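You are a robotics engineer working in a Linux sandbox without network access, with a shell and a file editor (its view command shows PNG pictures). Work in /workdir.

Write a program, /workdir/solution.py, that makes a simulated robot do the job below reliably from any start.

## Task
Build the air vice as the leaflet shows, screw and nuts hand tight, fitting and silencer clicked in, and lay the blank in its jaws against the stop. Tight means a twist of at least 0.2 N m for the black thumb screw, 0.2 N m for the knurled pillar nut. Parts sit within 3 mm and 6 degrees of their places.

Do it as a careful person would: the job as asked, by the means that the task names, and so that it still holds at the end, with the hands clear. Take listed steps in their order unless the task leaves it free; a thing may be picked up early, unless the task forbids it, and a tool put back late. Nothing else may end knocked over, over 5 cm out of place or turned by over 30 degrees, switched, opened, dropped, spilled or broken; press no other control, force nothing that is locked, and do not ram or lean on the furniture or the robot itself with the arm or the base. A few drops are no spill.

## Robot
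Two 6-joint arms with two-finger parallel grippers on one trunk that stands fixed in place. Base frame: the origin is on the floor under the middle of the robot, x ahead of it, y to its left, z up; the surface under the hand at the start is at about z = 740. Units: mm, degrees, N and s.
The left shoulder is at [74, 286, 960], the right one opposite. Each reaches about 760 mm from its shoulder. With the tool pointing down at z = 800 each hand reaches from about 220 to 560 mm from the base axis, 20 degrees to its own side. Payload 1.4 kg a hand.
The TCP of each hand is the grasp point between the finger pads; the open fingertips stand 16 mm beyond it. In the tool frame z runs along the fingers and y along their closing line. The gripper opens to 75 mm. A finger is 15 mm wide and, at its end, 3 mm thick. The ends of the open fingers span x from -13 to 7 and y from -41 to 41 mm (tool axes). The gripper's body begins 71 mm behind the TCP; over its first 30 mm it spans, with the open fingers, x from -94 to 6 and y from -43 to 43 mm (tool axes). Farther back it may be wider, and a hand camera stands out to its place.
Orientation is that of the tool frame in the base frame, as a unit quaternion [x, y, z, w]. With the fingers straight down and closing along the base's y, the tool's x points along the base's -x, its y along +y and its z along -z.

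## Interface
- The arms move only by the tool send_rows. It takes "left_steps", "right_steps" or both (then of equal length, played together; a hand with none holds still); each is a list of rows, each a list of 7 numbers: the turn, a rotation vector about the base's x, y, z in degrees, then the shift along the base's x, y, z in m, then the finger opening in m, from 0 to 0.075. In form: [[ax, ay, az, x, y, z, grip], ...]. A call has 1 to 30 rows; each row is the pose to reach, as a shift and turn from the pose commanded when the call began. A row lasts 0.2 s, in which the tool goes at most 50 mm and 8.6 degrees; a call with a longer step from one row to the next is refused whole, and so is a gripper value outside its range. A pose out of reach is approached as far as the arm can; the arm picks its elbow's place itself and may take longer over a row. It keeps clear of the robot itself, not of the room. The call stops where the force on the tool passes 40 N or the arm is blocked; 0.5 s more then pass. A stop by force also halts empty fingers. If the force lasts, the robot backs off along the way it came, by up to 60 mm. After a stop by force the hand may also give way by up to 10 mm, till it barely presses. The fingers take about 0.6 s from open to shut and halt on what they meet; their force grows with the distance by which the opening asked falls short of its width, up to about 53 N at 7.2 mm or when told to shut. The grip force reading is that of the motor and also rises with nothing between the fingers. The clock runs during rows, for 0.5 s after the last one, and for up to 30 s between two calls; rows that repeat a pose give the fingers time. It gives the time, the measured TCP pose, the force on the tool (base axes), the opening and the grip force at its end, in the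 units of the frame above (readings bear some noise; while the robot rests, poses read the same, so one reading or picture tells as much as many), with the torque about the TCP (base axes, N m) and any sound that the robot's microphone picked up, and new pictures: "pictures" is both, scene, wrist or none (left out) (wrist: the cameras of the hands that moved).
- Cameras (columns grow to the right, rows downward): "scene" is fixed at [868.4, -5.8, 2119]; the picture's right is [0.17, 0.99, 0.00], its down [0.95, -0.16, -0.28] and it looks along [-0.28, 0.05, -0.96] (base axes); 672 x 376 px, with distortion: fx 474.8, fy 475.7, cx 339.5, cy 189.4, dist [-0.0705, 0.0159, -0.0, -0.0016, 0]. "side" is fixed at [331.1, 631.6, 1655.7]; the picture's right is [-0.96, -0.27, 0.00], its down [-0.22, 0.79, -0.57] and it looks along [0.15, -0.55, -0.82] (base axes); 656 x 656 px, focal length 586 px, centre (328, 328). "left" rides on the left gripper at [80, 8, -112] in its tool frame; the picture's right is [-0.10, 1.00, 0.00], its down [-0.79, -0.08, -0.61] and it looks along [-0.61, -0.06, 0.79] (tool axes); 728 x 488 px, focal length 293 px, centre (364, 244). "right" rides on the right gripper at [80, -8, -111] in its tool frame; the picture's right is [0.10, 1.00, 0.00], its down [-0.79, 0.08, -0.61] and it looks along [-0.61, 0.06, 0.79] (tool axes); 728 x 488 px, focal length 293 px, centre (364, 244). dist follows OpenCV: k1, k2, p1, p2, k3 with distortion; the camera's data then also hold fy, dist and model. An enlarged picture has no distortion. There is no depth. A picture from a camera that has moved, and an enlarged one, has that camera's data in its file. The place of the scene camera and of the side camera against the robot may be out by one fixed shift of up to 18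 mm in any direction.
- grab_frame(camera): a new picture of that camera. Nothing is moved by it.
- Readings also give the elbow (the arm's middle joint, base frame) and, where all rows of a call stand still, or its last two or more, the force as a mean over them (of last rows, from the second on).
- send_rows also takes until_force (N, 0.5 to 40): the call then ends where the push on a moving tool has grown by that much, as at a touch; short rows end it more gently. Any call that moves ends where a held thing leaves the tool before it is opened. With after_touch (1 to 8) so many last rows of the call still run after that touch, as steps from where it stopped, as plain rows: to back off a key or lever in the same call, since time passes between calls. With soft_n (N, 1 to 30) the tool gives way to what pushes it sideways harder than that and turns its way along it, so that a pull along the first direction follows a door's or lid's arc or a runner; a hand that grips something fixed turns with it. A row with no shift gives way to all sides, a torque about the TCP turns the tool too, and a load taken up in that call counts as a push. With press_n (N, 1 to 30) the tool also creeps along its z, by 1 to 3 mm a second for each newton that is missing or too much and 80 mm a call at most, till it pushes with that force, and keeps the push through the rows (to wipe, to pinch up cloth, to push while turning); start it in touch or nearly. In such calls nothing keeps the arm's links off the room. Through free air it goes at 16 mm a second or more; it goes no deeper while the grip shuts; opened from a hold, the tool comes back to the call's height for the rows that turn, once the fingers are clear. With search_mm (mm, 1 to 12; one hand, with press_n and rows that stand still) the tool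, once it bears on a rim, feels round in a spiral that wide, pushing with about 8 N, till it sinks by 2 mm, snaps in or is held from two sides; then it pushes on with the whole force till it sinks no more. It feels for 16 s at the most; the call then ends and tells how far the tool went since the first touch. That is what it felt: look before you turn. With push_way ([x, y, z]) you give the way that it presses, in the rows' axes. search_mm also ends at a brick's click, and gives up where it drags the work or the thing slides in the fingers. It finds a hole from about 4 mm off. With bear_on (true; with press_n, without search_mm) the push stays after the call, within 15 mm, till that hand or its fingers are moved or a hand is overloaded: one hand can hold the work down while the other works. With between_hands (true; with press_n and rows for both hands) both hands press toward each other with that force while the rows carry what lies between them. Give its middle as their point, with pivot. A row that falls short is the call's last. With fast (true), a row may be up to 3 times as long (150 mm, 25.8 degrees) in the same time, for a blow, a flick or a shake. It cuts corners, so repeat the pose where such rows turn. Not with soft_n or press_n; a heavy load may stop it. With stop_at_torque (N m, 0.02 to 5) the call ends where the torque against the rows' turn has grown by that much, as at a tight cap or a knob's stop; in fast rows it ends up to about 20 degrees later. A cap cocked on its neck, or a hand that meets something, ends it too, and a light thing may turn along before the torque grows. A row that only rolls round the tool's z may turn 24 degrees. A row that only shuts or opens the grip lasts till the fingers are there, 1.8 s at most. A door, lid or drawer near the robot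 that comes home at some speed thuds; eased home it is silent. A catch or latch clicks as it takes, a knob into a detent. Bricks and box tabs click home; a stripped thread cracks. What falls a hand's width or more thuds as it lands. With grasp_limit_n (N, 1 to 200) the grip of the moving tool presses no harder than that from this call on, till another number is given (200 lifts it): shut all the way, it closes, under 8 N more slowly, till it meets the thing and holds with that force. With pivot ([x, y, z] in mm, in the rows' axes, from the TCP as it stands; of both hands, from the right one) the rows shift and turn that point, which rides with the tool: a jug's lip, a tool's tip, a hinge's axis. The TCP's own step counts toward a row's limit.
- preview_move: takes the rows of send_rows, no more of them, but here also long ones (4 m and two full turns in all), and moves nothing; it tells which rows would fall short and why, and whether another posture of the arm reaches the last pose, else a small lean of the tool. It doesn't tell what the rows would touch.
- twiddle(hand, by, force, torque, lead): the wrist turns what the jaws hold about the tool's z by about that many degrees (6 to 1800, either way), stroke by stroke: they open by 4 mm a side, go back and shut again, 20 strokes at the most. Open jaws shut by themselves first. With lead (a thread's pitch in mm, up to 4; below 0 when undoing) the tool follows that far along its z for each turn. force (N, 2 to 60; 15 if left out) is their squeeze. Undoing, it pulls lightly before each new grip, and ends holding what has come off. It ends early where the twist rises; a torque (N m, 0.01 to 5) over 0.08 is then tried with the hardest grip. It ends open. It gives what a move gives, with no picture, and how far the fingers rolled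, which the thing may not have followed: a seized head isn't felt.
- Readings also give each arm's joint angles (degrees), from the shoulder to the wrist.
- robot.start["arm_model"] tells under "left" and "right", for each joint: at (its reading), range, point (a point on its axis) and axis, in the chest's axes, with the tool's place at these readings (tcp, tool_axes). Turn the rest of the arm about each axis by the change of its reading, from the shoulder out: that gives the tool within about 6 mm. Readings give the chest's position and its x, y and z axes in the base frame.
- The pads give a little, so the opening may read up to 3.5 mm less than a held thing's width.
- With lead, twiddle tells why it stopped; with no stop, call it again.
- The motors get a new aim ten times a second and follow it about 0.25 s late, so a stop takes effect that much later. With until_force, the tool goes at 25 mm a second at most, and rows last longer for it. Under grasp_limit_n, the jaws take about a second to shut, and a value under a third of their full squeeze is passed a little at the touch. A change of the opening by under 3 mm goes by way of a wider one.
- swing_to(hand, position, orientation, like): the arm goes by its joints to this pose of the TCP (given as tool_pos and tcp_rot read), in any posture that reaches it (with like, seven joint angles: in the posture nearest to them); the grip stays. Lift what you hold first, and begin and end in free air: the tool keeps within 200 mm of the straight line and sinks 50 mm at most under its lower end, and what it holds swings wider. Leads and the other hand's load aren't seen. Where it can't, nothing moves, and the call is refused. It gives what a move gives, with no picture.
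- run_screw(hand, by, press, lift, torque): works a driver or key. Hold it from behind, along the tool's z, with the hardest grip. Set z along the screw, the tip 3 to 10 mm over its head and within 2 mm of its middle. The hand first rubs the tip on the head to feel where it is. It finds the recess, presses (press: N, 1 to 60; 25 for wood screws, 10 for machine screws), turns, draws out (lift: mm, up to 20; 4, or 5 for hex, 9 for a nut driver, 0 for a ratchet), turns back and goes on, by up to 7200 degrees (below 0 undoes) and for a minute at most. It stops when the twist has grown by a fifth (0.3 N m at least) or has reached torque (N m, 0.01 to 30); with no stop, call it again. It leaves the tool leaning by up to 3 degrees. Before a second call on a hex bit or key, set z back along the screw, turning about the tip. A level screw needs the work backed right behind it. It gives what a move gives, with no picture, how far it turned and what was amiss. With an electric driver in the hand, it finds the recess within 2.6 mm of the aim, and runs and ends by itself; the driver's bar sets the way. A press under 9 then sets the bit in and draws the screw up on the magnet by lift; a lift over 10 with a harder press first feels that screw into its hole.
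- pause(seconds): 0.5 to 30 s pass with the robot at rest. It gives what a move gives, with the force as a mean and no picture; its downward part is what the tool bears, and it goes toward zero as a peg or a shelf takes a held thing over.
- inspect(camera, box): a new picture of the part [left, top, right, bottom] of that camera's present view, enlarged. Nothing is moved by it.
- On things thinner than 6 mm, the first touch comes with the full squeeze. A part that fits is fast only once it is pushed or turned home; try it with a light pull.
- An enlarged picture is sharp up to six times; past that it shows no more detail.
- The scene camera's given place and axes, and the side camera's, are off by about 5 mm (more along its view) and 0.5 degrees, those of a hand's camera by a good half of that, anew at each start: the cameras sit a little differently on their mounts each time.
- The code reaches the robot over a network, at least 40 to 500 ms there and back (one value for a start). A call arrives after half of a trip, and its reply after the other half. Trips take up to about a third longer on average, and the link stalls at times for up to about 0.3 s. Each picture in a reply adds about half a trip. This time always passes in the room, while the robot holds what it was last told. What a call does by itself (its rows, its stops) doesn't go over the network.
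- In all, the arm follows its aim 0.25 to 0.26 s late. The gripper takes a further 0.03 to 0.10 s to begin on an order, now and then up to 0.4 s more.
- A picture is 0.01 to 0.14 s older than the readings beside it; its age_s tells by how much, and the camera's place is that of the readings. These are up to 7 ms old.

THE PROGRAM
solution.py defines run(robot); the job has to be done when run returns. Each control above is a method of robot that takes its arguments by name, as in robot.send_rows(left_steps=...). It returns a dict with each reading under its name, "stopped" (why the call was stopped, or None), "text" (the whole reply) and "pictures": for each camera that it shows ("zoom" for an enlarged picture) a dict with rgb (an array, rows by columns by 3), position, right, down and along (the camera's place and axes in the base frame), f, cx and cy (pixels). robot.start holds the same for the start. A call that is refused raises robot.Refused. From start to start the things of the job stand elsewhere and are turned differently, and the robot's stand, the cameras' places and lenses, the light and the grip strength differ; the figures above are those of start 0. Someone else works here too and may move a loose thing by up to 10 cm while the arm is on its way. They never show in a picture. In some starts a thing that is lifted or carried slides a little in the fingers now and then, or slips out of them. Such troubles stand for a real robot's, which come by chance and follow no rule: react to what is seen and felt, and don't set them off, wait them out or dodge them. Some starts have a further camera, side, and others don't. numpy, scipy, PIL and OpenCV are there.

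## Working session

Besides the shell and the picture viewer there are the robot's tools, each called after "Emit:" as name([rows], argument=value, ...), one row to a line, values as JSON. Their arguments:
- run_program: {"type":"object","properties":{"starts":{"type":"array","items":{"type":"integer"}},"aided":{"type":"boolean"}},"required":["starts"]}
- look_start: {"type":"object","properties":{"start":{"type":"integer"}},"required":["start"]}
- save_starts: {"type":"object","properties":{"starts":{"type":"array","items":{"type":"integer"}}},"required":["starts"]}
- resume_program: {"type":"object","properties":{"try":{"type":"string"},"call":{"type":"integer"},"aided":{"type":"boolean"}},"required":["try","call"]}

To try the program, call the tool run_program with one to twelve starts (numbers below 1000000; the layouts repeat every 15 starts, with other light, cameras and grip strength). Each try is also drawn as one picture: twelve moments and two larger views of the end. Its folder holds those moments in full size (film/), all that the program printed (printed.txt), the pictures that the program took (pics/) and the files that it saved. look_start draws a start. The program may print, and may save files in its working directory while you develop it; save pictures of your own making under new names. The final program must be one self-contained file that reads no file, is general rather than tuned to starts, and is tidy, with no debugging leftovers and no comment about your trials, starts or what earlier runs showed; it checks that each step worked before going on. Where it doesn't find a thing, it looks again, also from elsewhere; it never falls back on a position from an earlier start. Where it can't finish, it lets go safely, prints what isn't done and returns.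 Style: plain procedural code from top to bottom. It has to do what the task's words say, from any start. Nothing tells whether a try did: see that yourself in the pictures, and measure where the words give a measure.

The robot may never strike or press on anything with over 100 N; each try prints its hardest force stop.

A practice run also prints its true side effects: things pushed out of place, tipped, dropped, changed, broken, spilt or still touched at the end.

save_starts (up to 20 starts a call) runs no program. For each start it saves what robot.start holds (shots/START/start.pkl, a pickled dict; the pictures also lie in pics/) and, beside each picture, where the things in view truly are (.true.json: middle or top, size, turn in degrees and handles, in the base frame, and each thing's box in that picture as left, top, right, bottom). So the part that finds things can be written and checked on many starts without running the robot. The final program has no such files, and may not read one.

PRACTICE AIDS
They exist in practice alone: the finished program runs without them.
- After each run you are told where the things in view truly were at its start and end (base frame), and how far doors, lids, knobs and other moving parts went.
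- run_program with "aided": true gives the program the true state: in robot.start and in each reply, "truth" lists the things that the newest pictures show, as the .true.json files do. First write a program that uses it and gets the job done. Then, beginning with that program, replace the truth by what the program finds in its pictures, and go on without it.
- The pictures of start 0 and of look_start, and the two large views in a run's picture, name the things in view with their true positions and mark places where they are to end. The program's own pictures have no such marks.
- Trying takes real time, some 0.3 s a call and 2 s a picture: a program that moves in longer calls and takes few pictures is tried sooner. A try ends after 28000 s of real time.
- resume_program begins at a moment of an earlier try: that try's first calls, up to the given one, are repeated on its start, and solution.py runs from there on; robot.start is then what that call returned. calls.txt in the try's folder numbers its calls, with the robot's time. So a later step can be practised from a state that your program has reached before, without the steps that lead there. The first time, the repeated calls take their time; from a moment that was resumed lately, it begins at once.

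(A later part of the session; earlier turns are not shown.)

Emit:
run_program(starts=[400,401,402,403,404,405,406,407,408,409,410,411])

```text
start 400: the program ran to its end; ended at 2518 s after 910 calls; force stops 0; side effects: none; picture: runs/065_start400/film.png
truly, at the start (base frame, mm): short dowel pin middle [476.0, 305.0, 755.0], turned -50.0 degrees; short dowel pin middle [440.0, 74.0, 755.0], turned 77.0 degrees; fixed jaw middle [468.0, 396.0, 756.0], turned 178.0 degrees; sliding jaw middle [623.0, 538.0, 756.0], turned -13.0 degrees; keeper strip middle [452.0, 172.0, 745.0], turned -161.0 degrees; stepped soft jaw middle [665.0, 417.0, 760.0], turned -32.0 degrees; keeper strip middle [714.0, 277.0, 745.0], turned 63.0 degrees; stepped soft jaw middle [468.0, 537.0, 760.0], turned 169.0 degrees; air cylinder middle [718.0, -120.0, 761.0], turned 179.0 degrees; rod guard middle [619.0, -3.0, 758.0], turned -140.0 degrees; orange tipped stop pin middle [457.0, -83.0, 777.0], turned -90.0 degrees; trial blank middle [610.0, -105.0, 750.0], turned -75.0 degrees; black thumb screw middle [564.0, -320.0, 773.0], turned 170.0 degrees; knurled pillar nut middle [487.0, 75.0, 758.0], turned -172.0 degrees; knurled pillar nut middle [534.0, -50.0, 774.0], turned -134.0 degrees; knurled pillar nut middle [513.0, -101.0, 774.0], turned -90.0 degrees
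truly, at the end (base frame, mm): short dowel pin middle [611.0, 316.0, 763.0], turned -142.0 degrees; short dowel pin middle [559.0, 316.0, 763.0], turned -73.0 degrees; fixed jaw middle [585.0, 311.0, 778.0], turned -90.0 degrees; sliding jaw middle [585.0, 197.0, 778.0], turned -89.0 degrees; keeper strip middle [629.0, 187.0, 773.0], turned -90.0 degrees; stepped soft jaw middle [584.0, 218.0, 782.0], turned 90.0 degrees; keeper strip middle [539.0, 187.0, 773.0], turned 90.0 degrees; stepped soft jaw middle [585.0, 290.0, 782.0], turned -90.0 degrees; air cylinder middle [584.0, 132.0, 783.0], turned -90.0 degrees; rod guard middle [584.0, 156.0, 780.0], turned -92.0 degrees; orange tipped stop pin middle [622.0, 255.0, 781.0], turned -90.0 degrees; trial blank middle [584.0, 255.0, 807.0], turned -180.0 degrees; black thumb screw middle [585.0, 316.0, 785.0], turned 143.0 degrees; knurled pillar nut middle [637.0, 187.0, 797.0], turned -170.0 degrees; knurled pillar nut middle [637.0, 108.0, 797.0], turned -143.0 degrees; knurled pillar nut middle [533.0, 187.0, 797.0], turned -127.0 degrees
The vice is built and the blank is in its jaws.

start 401: the program ran to its end; ended at 2090 s after 764 calls; force stops 0; side effects: none; picture: runs/065_start401/film.png
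truly, at the start (base frame, mm): short dowel pin middle [512.0, -262.0, 755.0], turned 59.0 degrees; short dowel pin middle [460.0, -470.0, 755.0], turned -87.0 degrees; fixed jaw middle [251.0, 208.0, 756.0], turned -8.0 degrees; sliding jaw middle [343.0, 312.0, 756.0], turned -158.0 degrees; keeper strip middle [530.0, 247.0, 745.0], turned -27.0 degrees; stepped soft jaw middle [490.0, 115.0, 760.0], turned -44.0 degrees; keeper strip middle [526.0, 34.0, 745.0], turned -110.0 degrees; stepped soft jaw middle [313.0, 89.0, 760.0], turned 163.0 degrees; air cylinder middle [453.0, -377.0, 761.0], turned -89.0 degrees; rod guard middle [592.0, -399.0, 758.0], turned 178.0 degrees; orange tipped stop pin middle [257.0, -369.0, 777.0], turned -87.0 degrees; trial blank middle [537.0, -495.0, 750.0], turned -151.0 degrees; black thumb screw middle [369.0, -526.0, 773.0], turned -14.0 degrees; knurled pillar nut middle [267.0, -201.0, 758.0], turned 90.0 degrees; knurled pillar nut middle [310.0, -330.0, 774.0], turned -87.0 degrees; knurled pillar nut middle [314.0, -384.0, 774.0], turned -87.0 degrees
truly, at the end (base frame, mm): short dowel pin middle [411.0, 16.0, 763.0], turned 130.0 degrees; short dowel pin middle [359.0, 16.0, 763.0], turned -147.0 degrees; fixed jaw middle [385.0, 10.0, 778.0], turned -90.0 degrees; sliding jaw middle [385.0, -103.0, 778.0], turned 90.0 degrees; keeper strip middle [340.0, -113.0, 773.0], turned 90.0 degrees; stepped soft jaw middle [384.0, -81.0, 782.0], turned 91.0 degrees; keeper strip middle [430.0, -113.0, 773.0], turned -90.0 degrees; stepped soft jaw middle [384.0, -10.0, 782.0], turned -90.0 degrees; air cylinder middle [385.0, -168.0, 783.0], turned -89.0 degrees; rod guard middle [385.0, -142.0, 780.0], turned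 -90.0 degrees; orange tipped stop pin middle [423.0, -45.0, 781.0], turned -136.0 degrees; trial blank middle [384.0, -45.0, 807.0], turned 180.0 degrees; black thumb screw middle [385.0, 16.0, 785.0], turned -61.0 degrees; knurled pillar nut middle [333.0, -192.0, 797.0], turned 97.0 degrees; knurled pillar nut middle [437.0, -113.0, 797.0], turned -93.0 degrees; knurled pillar nut middle [437.0, -192.0, 797.0], turned -65.0 degrees
While fitting the air cylinder: stopped in row 11 (right hand): the held thing left the tool; the commanded pose is now the measured one.
The vice is built and the blank is in its jaws.

start 402: the program ran to its end; ended at 2719 s after 1001 calls; force stops 0; side effects: none; picture: runs/065_start402/film.png
truly, at the start (base frame, mm): short dowel pin middle [400.0, 61.0, 755.0], turned 158.0 degrees; short dowel pin middle [488.0, 35.0, 755.0], turned -15.0 degrees; fixed jaw middle [467.0, 218.0, 756.0], turned 143.0 degrees; sliding jaw middle [564.0, 458.0, 756.0], turned -68.0 degrees; keeper strip middle [432.0, 430.0, 745.0], turned -67.0 degrees; stepped soft jaw middle [541.0, 317.0, 760.0], turned -1.0 degrees; keeper strip middle [746.0, 103.0, 745.0], turned -14.0 degrees; stepped soft jaw middle [688.0, 296.0, 760.0], turned -150.0 degrees; air cylinder middle [638.0, -175.0, 761.0], turned -77.0 degrees; rod guard middle [753.0, -144.0, 758.0], turned 176.0 degrees; orange tipped stop pin middle [457.0, -183.0, 777.0], turned -90.0 degrees; trial blank middle [620.0, -344.0, 750.0], turned -146.0 degrees; black thumb screw middle [508.0, -393.0, 773.0], turned 143.0 degrees; knurled pillar nut middle [490.0, -36.0, 758.0], turned 152.0 degrees; knurled pillar nut middle [513.0, -147.0, 774.0], turned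 -90.0 degrees; knurled pillar nut middle [492.0, -193.0, 774.0], turned -171.0 degrees
truly, at the end (base frame, mm): short dowel pin middle [611.0, 216.0, 763.0], turned -79.0 degrees; short dowel pin middle [559.0, 216.0, 763.0], turned 7.0 degrees; fixed jaw middle [585.0, 211.0, 778.0], turned -90.0 degrees; sliding jaw middle [585.0, 98.0, 778.0], turned -89.0 degrees; keeper strip middle [630.0, 87.0, 773.0], turned -90.0 degrees; stepped soft jaw middle [585.0, 190.0, 782.0], turned -90.0 degrees; keeper strip middle [540.0, 88.0, 773.0], turned 90.0 degrees; stepped soft jaw middle [585.0, 120.0, 782.0], turned 91.0 degrees; air cylinder middle [585.0, 32.0, 783.0], turned -90.0 degrees; rod guard middle [584.0, 59.0, 780.0], turned -90.0 degrees; orange tipped stop pin middle [622.0, 155.0, 781.0], turned -80.0 degrees; trial blank middle [584.0, 155.0, 807.0], turned -180.0 degrees; black thumb screw middle [585.0, 216.0, 785.0], turned 144.0 degrees; knurled pillar nut middle [637.0, 87.0, 797.0], turned 145.0 degrees; knurled pillar nut middle [637.0, 8.0, 797.0], turned -91.0 degrees; knurled pillar nut middle [533.0, 8.0, 797.0], turned -135.0 degrees
While fitting the keeper strip: the keeper is not where it was.
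The vice is built and the blank is in its jaws.

start 403: the program ran to its end; ended at 2906 s after 1075 calls; force stops 0; side effects: none; picture: runs/065_start403/film.png
truly, at the start (base frame, mm): short dowel pin middle [375.0, 158.0, 755.0], turned -24.0 degrees; short dowel pin middle [374.0, 34.0, 755.0], turned -61.0 degrees; fixed jaw middle [408.0, 303.0, 756.0], turned -108.0 degrees; sliding jaw middle [528.0, 454.0, 756.0], turned 4.0 degrees; keeper strip middle [658.0, 470.0, 745.0], turned -170.0 degrees; stepped soft jaw middle [578.0, 321.0, 760.0], turned 112.0 degrees; keeper strip middle [659.0, 294.0, 745.0], turned 141.0 degrees; stepped soft jaw middle [580.0, 571.0, 760.0], turned -10.0 degrees; air cylinder middle [598.0, -91.0, 761.0], turned 124.0 degrees; rod guard middle [751.0, 41.0, 758.0], turned 44.0 degrees; orange tipped stop pin middle [407.0, -133.0, 777.0], turned -90.0 degrees; trial blank middle [751.0, -179.0, 750.0], turned 121.0 degrees; black thumb screw middle [489.0, -316.0, 773.0], turned -58.0 degrees; knurled pillar nut middle [467.0, -56.0, 774.0], turned -95.0 degrees; knurled pillar nut middle [463.0, -97.0, 774.0], turned -90.0 degrees; knurled pillar nut middle [463.0, -151.0, 774.0], turned -90.0 degrees
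truly, at the end (base frame, mm): short dowel pin middle [561.0, 266.0, 763.0], turned 46.0 degrees; short dowel pin middle [509.0, 266.0, 763.0], turned -33.0 degrees; fixed jaw middle [535.0, 261.0, 778.0], turned -90.0 degrees; sliding jaw middle [535.0, 147.0, 778.0], turned 90.0 degrees; keeper strip middle [580.0, 137.0, 773.0], turned -90.0 degrees; stepped soft jaw middle [578.0, 321.0, 760.0], turned 112.0 degrees; keeper strip middle [490.0, 138.0, 773.0], turned 90.0 degrees; stepped soft jaw middle [580.0, 571.0, 760.0], turned -10.0 degrees; air cylinder middle [535.0, 82.0, 783.0], turned -90.0 degrees; rod guard middle [439.0, 358.0, 758.0], turned -79.0 degrees; orange tipped stop pin middle [407.0, -133.0, 777.0], turned -90.0 degrees; trial blank middle [751.0, -179.0, 750.0], turned 121.0 degrees; black thumb screw middle [535.0, 266.0, 785.0], turned 92.0 degrees; knurled pillar nut middle [587.0, 137.0, 797.0], turned -86.0 degrees; knurled pillar nut middle [761.0, 11.0, 753.0], turned -15.0 degrees; knurled pillar nut middle [587.0, 58.0, 797.0], turned -126.0 degrees
While fitting the fixed jaw: the fingers have landed on something beside the guard.
While fitting the thumb screw: the screw is not where it was.
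While fitting the sliding jaw: stopped in row 12 (left hand): the held thing left the tool; the commanded pose is now the measured one.
While fitting the pillar nut: stopped in row 13 (left hand): the held thing left the tool; the commanded pose is now the measured one.
While fitting the pillar nut: the fingers have landed on something beside the nut.
While fitting the pillar nut: the nut is not where it was.
While fitting the pillar nut: the fingers have landed on something beside the nut.
While fitting the pillar nut: the fingers have landed on something beside the nut.
While fitting the pillar nut: the nut is not to be seen at its place.
While fitting the pillar nut: the nut is not to be seen at its place.
While fitting the pillar nut: the nut is not to be seen at its place.
While fitting the pillar nut: the nut is not where it was.
While fitting the pillar nut: the nut is not where it was.
Not done: pillar nut, soft jaw, soft jaw, rod guard, silencer, fitting, stop pin, blank

start 404: the program ran to its end; ended at 2126 s after 808 calls; force stops 0; side effects: none; picture: runs/065_start404/film.png
truly, at the start (base frame, mm): short dowel pin middle [438.0, 38.0, 755.0], turned 126.0 degrees; short dowel pin middle [620.0, -306.0, 755.0], turned -58.0 degrees; fixed jaw middle [399.0, 379.0, 756.0], turned -48.0 degrees; sliding jaw middle [497.0, 587.0, 756.0], turned 126.0 degrees; keeper strip middle [699.0, 322.0, 745.0], turned -141.0 degrees; stepped soft jaw middle [523.0, 314.0, 760.0], turned -89.0 degrees; keeper strip middle [632.0, 444.0, 745.0], turned -128.0 degrees; stepped soft jaw middle [526.0, 465.0, 760.0], turned 43.0 degrees; air cylinder middle [617.0, -88.0, 761.0], turned -100.0 degrees; rod guard middle [400.0, 179.0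, 758.0], turned 114.0 degrees; orange tipped stop pin middle [400.0, -130.0, 777.0], turned -88.0 degrees; trial blank middle [681.0, -206.0, 750.0], turned 83.0 degrees; black thumb screw middle [411.0, -333.0, 773.0], turned -57.0 degrees; knurled pillar nut middle [471.0, -43.0, 774.0], turned 7.0 degrees; knurled pillar nut middle [455.0, -92.0, 774.0], turned -88.0 degrees; knurled pillar nut middle [456.0, -146.0, 774.0], turned -88.0 degrees
truly, at the end (base frame, mm): short dowel pin middle [561.0, 266.0, 763.0], turned 86.0 degrees; short dowel pin middle [509.0, 266.0, 763.0], turned 144.0 degrees; fixed jaw middle [535.0, 262.0, 778.0], turned -90.0 degrees; sliding jaw middle [535.0, 147.0, 778.0], turned 90.0 degrees; keeper strip middle [490.0, 137.0, 773.0], turned 90.0 degrees; stepped soft jaw middle [535.0, 241.0, 782.0], turned -90.0 degrees; keeper strip middle [580.0, 137.0, 773.0], turned -90.0 degrees; stepped soft jaw middle [535.0, 168.0, 782.0], turned 90.0 degrees; air cylinder middle [534.0, 81.0, 783.0], turned -90.0 degrees; rod guard middle [533.0, 109.0, 780.0], turned 90.0 degrees; orange tipped stop pin middle [573.0, 205.0, 781.0], turned -28.0 degrees; trial blank middle [537.0, 206.0, 807.0], turned 0.0 degrees; black thumb screw middle [535.0, 266.0, 785.0], turned -37.0 degrees; knurled pillar nut middle [587.0, 58.0, 797.0], turned -52.0 degrees; knurled pillar nut middle [587.0, 137.0, 797.0], turned -97.0 degrees; knurled pillar nut middle [483.0, 137.0, 797.0], turned -75.0 degrees
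The vice is built and the blank is in its jaws.

start 405: the program ran to its end; ended at 2460 s after 984 calls; force stops 0; side effects: none; picture: runs/065_start405/film.png
truly, at the start (base frame, mm): short dowel pin middle [357.0, 159.0, 755.0], turned -155.0 degrees; short dowel pin middle [409.0, -347.0, 755.0], turned -2.0 degrees; fixed jaw middle [532.0, 367.0, 756.0], turned -94.0 degrees; sliding jaw middle [423.0, 464.0, 756.0], turned 27.0 degrees; keeper strip middle [719.0, 88.0, 745.0], turned -103.0 degrees; stepped soft jaw middle [542.0, 437.0, 760.0], turned 138.0 degrees; keeper strip middle [665.0, 305.0, 745.0], turned 150.0 degrees; stepped soft jaw middle [604.0, 498.0, 760.0], turned 176.0 degrees; air cylinder middle [592.0, -68.0, 761.0], turned -96.0 degrees; rod guard middle [572.0, -204.0, 758.0], turned -74.0 degrees; orange tipped stop pin middle [407.0, -133.0, 777.0], turned -90.0 degrees; trial blank middle [737.0, -74.0, 750.0], turned 75.0 degrees; black thumb screw middle [546.0, -319.0, 773.0], turned 86.0 degrees; knurled pillar nut middle [463.0, -43.0, 774.0], turned -90.0 degrees; knurled pillar nut middle [463.0, -97.0, 774.0], turned -90.0 degrees; knurled pillar nut middle [463.0, -151.0, 774.0], turned -90.0 degrees
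truly, at the end (base frame, mm): short dowel pin middle [533.0, 273.0, 763.0], turned -123.0 degrees; short dowel pin middle [481.0, 272.0, 763.0], turned -130.0 degrees; fixed jaw middle [507.0, 267.0, 778.0], turned -89.0 degrees; sliding jaw middle [508.0, 154.0, 778.0], turned 90.0 degrees; keeper strip middle [553.0, 145.0, 773.0], turned -89.0 degrees; stepped soft jaw middle [507.0, 247.0, 782.0], turned -90.0 degrees; keeper strip middle [463.0, 143.0, 773.0], turned 90.0 degrees; stepped soft jaw middle [508.0, 175.0, 782.0], turned 90.0 degrees; air cylinder middle [508.0, 88.0, 783.0], turned -89.0 degrees; rod guard middle [510.0, 115.0, 780.0], turned -89.0 degrees; orange tipped stop pin middle [545.0, 212.0, 781.0], turned -109.0 degrees; trial blank middle [508.0, 211.0, 807.0], turned 1.0 degrees; black thumb screw middle [507.0, 273.0, 785.0], turned 15.0 degrees; knurled pillar nut middle [560.0, 144.0, 797.0], turned -89.0 degrees; knurled pillar nut middle [561.0, 65.0, 797.0], turned -113.0 degrees; knurled pillar nut middle [456.0, 143.0, 797.0], turned -175.0 degrees
While fitting the fixed jaw: the fingers have landed on something beside the keeper.
While fitting the thumb screw: the screw is not where it was.
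While fitting the thumb screw: the screw is not where it was.
The vice is built and the blank is in its jaws.

start 406: the program ran to its end; ended at 2781 s after 1052 calls; force stops 0; side effects: none; picture: runs/065_start406/film.png
truly, at the start (base frame, mm): short dowel pin middle [428.0, -46.0, 755.0], turned -53.0 degrees; short dowel pin middle [607.0, -162.0, 755.0], turned 40.0 degrees; fixed jaw middle [460.0, 253.0, 756.0], turned -166.0 degrees; sliding jaw middle [495.0, 371.0, 756.0], turned -93.0 degrees; keeper strip middle [464.0, 56.0, 745.0], turned -110.0 degrees; stepped soft jaw middle [728.0, 303.0, 760.0], turned 24.0 degrees; keeper strip middle [615.0, 229.0, 745.0], turned 164.0 degrees; stepped soft jaw middle [615.0, 413.0, 760.0], turned 36.0 degrees; air cylinder middle [722.0, -206.0, 761.0], turned 112.0 degrees; rod guard middle [528.0, -499.0, 758.0], turned 127.0 degrees; orange tipped stop pin middle [462.0, -246.0, 777.0], turned -88.0 degrees; trial blank middle [680.0, -385.0, 750.0], turned 62.0 degrees; black thumb screw middle [585.0, -330.0, 773.0], turned -5.0 degrees; knurled pillar nut middle [490.0, -63.0, 758.0], turned -64.0 degrees; knurled pillar nut middle [481.0, -163.0, 774.0], turned -47.0 degrees; knurled pillar nut middle [554.0, -189.0, 758.0], turned -50.0 degrees
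truly, at the end (base frame, mm): short dowel pin middle [611.0, 166.0, 763.0], turned -114.0 degrees; short dowel pin middle [559.0, 166.0, 763.0], turned 99.0 degrees; fixed jaw middle [585.0, 161.0, 778.0], turned -90.0 degrees; sliding jaw middle [584.0, 47.0, 778.0], turned -90.0 degrees; keeper strip middle [629.0, 37.0, 773.0], turned -90.0 degrees; stepped soft jaw middle [584.0, 69.0, 782.0], turned 90.0 degrees; keeper strip middle [539.0, 37.0, 773.0], turned 90.0 degrees; stepped soft jaw middle [584.0, 140.0, 782.0], turned -90.0 degrees; air cylinder middle [585.0, -18.0, 783.0], turned -90.0 degrees; rod guard middle [583.0, 6.0, 780.0], turned -90.0 degrees; orange tipped stop pin middle [623.0, 105.0, 781.0], turned -99.0 degrees; trial blank middle [586.0, 104.0, 807.0], turned -179.0 degrees; black thumb screw middle [585.0, 166.0, 785.0], turned -47.0 degrees; knurled pillar nut middle [533.0, 37.0, 797.0], turned -109.0 degrees; knurled pillar nut middle [637.0, 37.0, 797.0], turned -39.0 degrees; knurled pillar nut middle [637.0, -42.0, 797.0], turned -29.0 degrees
The vice is built and the blank is in its jaws.

start 407: the program ran to its end; ended at 1790 s after 653 calls; force stops 0; side effects: none; picture: runs/065_start407/film.png
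truly, at the start (base frame, mm): short dowel pin middle [583.0, -138.0, 755.0], turned 79.0 degrees; short dowel pin middle [401.0, -551.0, 755.0], turned 47.0 degrees; fixed jaw middle [260.0, -12.0, 756.0], turned 8.0 degrees; sliding jaw middle [256.0, 146.0, 756.0], turned 86.0 degrees; keeper strip middle [300.0, 241.0, 745.0], turned 149.0 degrees; stepped soft jaw middle [342.0, 168.0, 760.0], turned -51.0 degrees; keeper strip middle [489.0, 72.0, 745.0], turned -6.0 degrees; stepped soft jaw middle [403.0, 270.0, 760.0], turned 177.0 degrees; air cylinder middle [435.0, -310.0, 761.0], turned -85.0 degrees; rod guard middle [547.0, -370.0, 758.0], turned -25.0 degrees; orange tipped stop pin middle [257.0, -383.0, 777.0], turned -90.0 degrees; trial blank middle [566.0, -456.0, 750.0], turned -83.0 degrees; black thumb screw middle [290.0, -616.0, 773.0], turned 104.0 degrees; knurled pillar nut middle [299.0, -297.0, 774.0], turned 4.0 degrees; knurled pillar nut middle [313.0, -347.0, 774.0], turned -90.0 degrees; knurled pillar nut middle [300.0, -424.0, 774.0], turned 101.0 degrees
truly, at the end (base frame, mm): short dowel pin middle [359.0, 16.0, 763.0], turned 12.0 degrees; short dowel pin middle [411.0, 16.0, 763.0], turned -12.0 degrees; fixed jaw middle [385.0, 11.0, 778.0], turned -90.0 degrees; sliding jaw middle [385.0, -103.0, 778.0], turned 90.0 degrees; keeper strip middle [340.0, -113.0, 773.0], turned 90.0 degrees; stepped soft jaw middle [386.0, -10.0, 782.0], turned -90.0 degrees; keeper strip middle [430.0, -113.0, 773.0], turned -90.0 degrees; stepped soft jaw middle [384.0, -81.0, 782.0], turned 90.0 degrees; air cylinder middle [384.0, -168.0, 783.0], turned -90.0 degrees; rod guard middle [385.0, -144.0, 780.0], turned 90.0 degrees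; orange tipped stop pin middle [422.0, -45.0, 781.0], turned -160.0 degrees; trial blank middle [384.0, -45.0, 807.0], turned 0.0 degrees; black thumb screw middle [385.0, 16.0, 785.0], turned 8.0 degrees; knurled pillar nut middle [333.0, -192.0, 797.0], turned -113.0 degrees; knurled pillar nut middle [333.0, -113.0, 797.0], turned 174.0 degrees; knurled pillar nut middle [437.0, -192.0, 797.0], turned -17.0 degrees
While fitting the fixed jaw: the fixed is not where it was.
While fitting the soft jaw: stopped in row 5 (left hand): the held thing left the tool; the commanded pose is now the measured one.
The vice is built and the blank is in its jaws.

start 408: the program ran to its end; ended at 2376 s after 847 calls; force stops 0; side effects: none; picture: runs/065_start408/film.png
truly, at the start (base frame, mm): short dowel pin middle [532.0, -175.0, 755.0], turned -56.0 degrees; short dowel pin middle [354.0, -37.0, 755.0], turned 116.0 degrees; fixed jaw middle [409.0, 358.0, 756.0], turned -72.0 degrees; sliding jaw middle [447.0, 444.0, 756.0], turned 93.0 degrees; keeper strip middle [595.0, 374.0, 745.0], turned -93.0 degrees; stepped soft jaw middle [576.0, 478.0, 760.0], turned -55.0 degrees; keeper strip middle [748.0, 539.0, 745.0], turned -7.0 degrees; stepped soft jaw middle [669.0, 547.0, 760.0], turned 45.0 degrees; air cylinder middle [679.0, -104.0, 761.0], turned 123.0 degrees; rod guard middle [544.0, -127.0, 758.0], turned -93.0 degrees; orange tipped stop pin middle [416.0, -133.0, 777.0], turned -88.0 degrees; trial blank middle [710.0, -254.0, 750.0], turned 98.0 degrees; black thumb screw middle [471.0, -296.0, 773.0], turned -8.0 degrees; knurled pillar nut middle [485.0, -40.0, 774.0], turned 21.0 degrees; knurled pillar nut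 middle [471.0, -96.0, 774.0], turned -88.0 degrees; knurled pillar nut middle [472.0, -150.0, 774.0], turned -88.0 degrees
truly, at the end (base frame, mm): short dowel pin middle [509.0, 266.0, 763.0], turned -16.0 degrees; short dowel pin middle [561.0, 266.0, 763.0], turned 7.0 degrees; fixed jaw middle [535.0, 261.0, 778.0], turned -90.0 degrees; sliding jaw middle [534.0, 147.0, 778.0], turned 90.0 degrees; keeper strip middle [580.0, 137.0, 773.0], turned -90.0 degrees; stepped soft jaw middle [535.0, 240.0, 782.0], turned -90.0 degrees; keeper strip middle [489.0, 137.0, 773.0], turned 90.0 degrees; stepped soft jaw middle [534.0, 169.0, 782.0], turned 90.0 degrees; air cylinder middle [534.0, 81.0, 783.0], turned -90.0 degrees; rod guard middle [533.0, 110.0, 780.0], turned 90.0 degrees; orange tipped stop pin middle [573.0, 205.0, 781.0], turned -59.0 degrees; trial blank middle [536.0, 204.0, 807.0], turned 0.0 degrees; black thumb screw middle [535.0, 266.0, 785.0], turned 11.0 degrees; knurled pillar nut middle [587.0, 137.0, 797.0], turned -21.0 degrees; knurled pillar nut middle [587.0, 58.0, 797.0], turned -71.0 degrees; knurled pillar nut middle [483.0, 137.0, 797.0], turned -5.0 degrees
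The vice is built and the blank is in its jaws.

start 409: the program ran to its end; ended at 2732 s after 1045 calls; force stops 0; side effects: none; picture: runs/065_start409/film.png
truly, at the start (base frame, mm): short dowel pin middle [442.0, 180.0, 755.0], turned -12.0 degrees; short dowel pin middle [412.0, -280.0, 755.0], turned 172.0 degrees; fixed jaw middle [452.0, 259.0, 756.0], turned -88.0 degrees; sliding jaw middle [544.0, 388.0, 756.0], turned 28.0 degrees; keeper strip middle [715.0, 261.0, 745.0], turned -96.0 degrees; stepped soft jaw middle [578.0, 296.0, 760.0], turned 76.0 degrees; keeper strip middle [775.0, 366.0, 745.0], turned -97.0 degrees; stepped soft jaw middle [480.0, 537.0, 760.0], turned -108.0 degrees; air cylinder middle [673.0, -136.0, 761.0], turned -62.0 degrees; rod guard middle [753.0, 59.0, 758.0], turned -149.0 degrees; orange tipped stop pin middle [457.0, -183.0, 777.0], turned -90.0 degrees; trial blank middle [651.0, -322.0, 750.0], turned -144.0 degrees; black thumb screw middle [572.0, -314.0, 773.0], turned -153.0 degrees; knurled pillar nut middle [453.0, -96.0, 774.0], turned -46.0 degrees; knurled pillar nut middle [496.0, -155.0, 774.0], turned -90.0 degrees; knurled pillar nut middle [457.0, -224.0, 774.0], turned -147.0 degrees
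truly, at the end (base frame, mm): short dowel pin middle [605.0, 217.0, 763.0], turned -60.0 degrees; short dowel pin middle [553.0, 217.0, 763.0], turned -99.0 degrees; fixed jaw middle [580.0, 212.0, 778.0], turned -90.0 degrees; sliding jaw middle [579.0, 98.0, 778.0], turned 91.0 degrees; keeper strip middle [625.0, 88.0, 773.0], turned -90.0 degrees; stepped soft jaw middle [579.0, 120.0, 782.0], turned 91.0 degrees; keeper strip middle [534.0, 88.0, 773.0], turned 90.0 degrees; stepped soft jaw middle [579.0, 191.0, 782.0], turned -90.0 degrees; air cylinder middle [579.0, 33.0, 783.0], turned -90.0 degrees; rod guard middle [579.0, 59.0, 780.0], turned 90.0 degrees; orange tipped stop pin middle [617.0, 156.0, 781.0], turned -10.0 degrees; trial blank middle [579.0, 156.0, 807.0], turned -180.0 degrees; black thumb screw middle [579.0, 217.0, 785.0], turned -101.0 degrees; knurled pillar nut middle [631.0, 88.0, 797.0], turned -99.0 degrees; knurled pillar nut middle [631.0, 9.0, 797.0], turned -100.0 degrees; knurled pillar nut middle [527.0, 88.0, 797.0], turned -158.0 degrees
While fitting the sliding jaw: the slider is not to be seen in the hand.
The vice is built and the blank is in its jaws.

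start 410: the program ran to its end; ended at 5431 s after 2101 calls; force stops 0; side effects: none; picture: runs/065_start410/film.png
truly, at the start (base frame, mm): short dowel pin middle [430.0, -24.0, 755.0], turned 73.0 degrees; short dowel pin middle [385.0, 100.0, 755.0], turned -139.0 degrees; fixed jaw middle [401.0, 222.0, 756.0], turned -30.0 degrees; sliding jaw middle [556.0, 487.0, 756.0], turned 120.0 degrees; keeper strip middle [670.0, 43.0, 745.0], turned -51.0 degrees; stepped soft jaw middle [606.0, 213.0, 760.0], turned -85.0 degrees; keeper strip middle [752.0, 331.0, 745.0], turned 133.0 degrees; stepped soft jaw middle [531.0, 321.0, 760.0], turned 83.0 degrees; air cylinder middle [648.0, -169.0, 761.0], turned 180.0 degrees; rod guard middle [629.0, -426.0, 758.0], turned -123.0 degrees; orange tipped stop pin middle [407.0, -233.0, 777.0], turned -90.0 degrees; trial blank middle [649.0, -308.0, 750.0], turned 99.0 degrees; black thumb screw middle [480.0, -473.0, 773.0], turned 25.0 degrees; knurled pillar nut middle [497.0, -112.0, 758.0], turned -10.0 degrees; knurled pillar nut middle [463.0, -197.0, 774.0], turned -90.0 degrees; knurled pillar nut middle [503.0, -275.0, 758.0], turned 61.0 degrees
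truly, at the end (base frame, mm): short dowel pin middle [561.0, 166.0, 763.0], turned -11.0 degrees; short dowel pin middle [509.0, 166.0, 763.0], turned -56.0 degrees; fixed jaw middle [535.0, 161.0, 778.0], turned -90.0 degrees; sliding jaw middle [535.0, 48.0, 778.0], turned 90.0 degrees; keeper strip middle [580.0, 37.0, 773.0], turned -89.0 degrees; stepped soft jaw middle [405.0, -51.0, 760.0], turned -161.0 degrees; keeper strip middle [490.0, 37.0, 773.0], turned 90.0 degrees; stepped soft jaw middle [535.0, 140.0, 782.0], turned -90.0 degrees; air cylinder middle [535.0, -18.0, 783.0], turned -90.0 degrees; rod guard middle [629.0, -426.0, 758.0], turned -123.0 degrees; orange tipped stop pin middle [407.0, -233.0, 777.0], turned -90.0 degrees; trial blank middle [649.0, -308.0, 750.0], turned 99.0 degrees; black thumb screw middle [535.0, 166.0, 785.0], turned 126.0 degrees; knurled pillar nut middle [587.0, 37.0, 797.0], turned -28.0 degrees; knurled pillar nut middle [483.0, -42.0, 797.0], turned -76.0 degrees; knurled pillar nut middle [587.0, -42.0, 797.0], turned 130.0 degrees
While fitting the soft jaw: the soft does not go into its place.
While fitting the soft jaw: the soft does not go into its place.
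While fitting the soft jaw: the soft does not go into its place.
While fitting the soft jaw: the soft does not go into its place.
While fitting the soft jaw: the soft does not go into its place.
While fitting the soft jaw: the soft does not go into its place.
While fitting the soft jaw: the soft does not go into its place.
While fitting the soft jaw: the soft does not go into its place.
While fitting the soft jaw: the soft does not go into its place.
Not done: soft jaw, rod guard, silencer, fitting, stop pin, blank

start 411: the program ran to its end; ended at 2856 s after 1000 calls; force stops 4, the hardest at 40 N; side effects: none; picture: runs/065_start411/film.png
truly, at the start (base frame, mm): short dowel pin middle [693.0, -14.0, 755.0], turned 126.0 degrees; short dowel pin middle [559.0, -388.0, 755.0], turned 71.0 degrees; fixed jaw middle [460.0, 374.0, 756.0], turned 179.0 degrees; sliding jaw middle [393.0, 405.0, 756.0], turned 159.0 degrees; keeper strip middle [661.0, 347.0, 745.0], turned -167.0 degrees; stepped soft jaw middle [587.0, 414.0, 760.0], turned 8.0 degrees; keeper strip middle [388.0, 215.0, 745.0], turned 13.0 degrees; stepped soft jaw middle [478.0, 475.0, 760.0], turned -43.0 degrees; air cylinder middle [582.0, -100.0, 761.0], turned -88.0 degrees; rod guard middle [496.0, -344.0, 758.0], turned 64.0 degrees; orange tipped stop pin middle [407.0, -133.0, 777.0], turned -90.0 degrees; trial blank middle [782.0, -186.0, 750.0], turned -99.0 degrees; black thumb screw middle [564.0, -272.0, 773.0], turned 61.0 degrees; knurled pillar nut middle [463.0, -43.0, 774.0], turned -90.0 degrees; knurled pillar nut middle [463.0, -97.0, 774.0], turned -90.0 degrees; knurled pillar nut middle [463.0, -151.0, 774.0], turned -90.0 degrees
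truly, at the end (base frame, mm): short dowel pin middle [509.0, 266.0, 763.0], turned 137.0 degrees; short dowel pin middle [561.0, 266.0, 763.0], turned 112.0 degrees; fixed jaw middle [536.0, 261.0, 778.0], turned -90.0 degrees; sliding jaw middle [535.0, 147.0, 778.0], turned -90.0 degrees; keeper strip middle [490.0, 137.0, 773.0], turned 90.0 degrees; stepped soft jaw middle [534.0, 169.0, 782.0], turned 90.0 degrees; keeper strip middle [580.0, 137.0, 773.0], turned -90.0 degrees; stepped soft jaw middle [536.0, 240.0, 782.0], turned -90.0 degrees; air cylinder middle [534.0, 81.0, 783.0], turned -90.0 degrees; rod guard middle [533.0, 106.0, 780.0], turned 90.0 degrees; orange tipped stop pin middle [573.0, 205.0, 781.0], turned -80.0 degrees; trial blank middle [535.0, 204.0, 807.0], turned 0.0 degrees; black thumb screw middle [535.0, 266.0, 785.0], turned 81.0 degrees; knurled pillar nut middle [587.0, 137.0, 797.0], turned -120.0 degrees; knurled pillar nut middle [587.0, 58.0, 797.0], turned -120.0 degrees; knurled pillar nut middle [483.0, 58.0, 797.0], turned -179.0 degrees
While fitting the blank: stopped in row 12 (right hand): the force on the tool passed its limit at 40 N (the readings are from after the stop); the commanded pose is now the measured one.
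While fitting the blank: stopped in row 12 (right hand): the force on the tool passed its limit at 40 N (the readings are from after the stop); the commanded pose is now the measured one.
While fitting the blank: stopped in row 15 (right hand): the force on the tool passed its limit at 40 N (the readings are from after the stop); the commanded pose is now the measured one.
While fitting the blank: stopped in row 16 (right hand): the force on the tool passed its limit at 40 N (the readings are from after the stop); the commanded pose is now the measured one.
While fitting the blank: the blank is not where it was.
The vice is built and the blank is in its jaws.
```

```bash
cd /workdir && cmp solution.py bak2/single.py && echo same && python3 -c "import ast;ast.parse(open('solution.py').read());print('parses')" && wc -l solution.py
```

```text
same
parses
2297 solution.py
```

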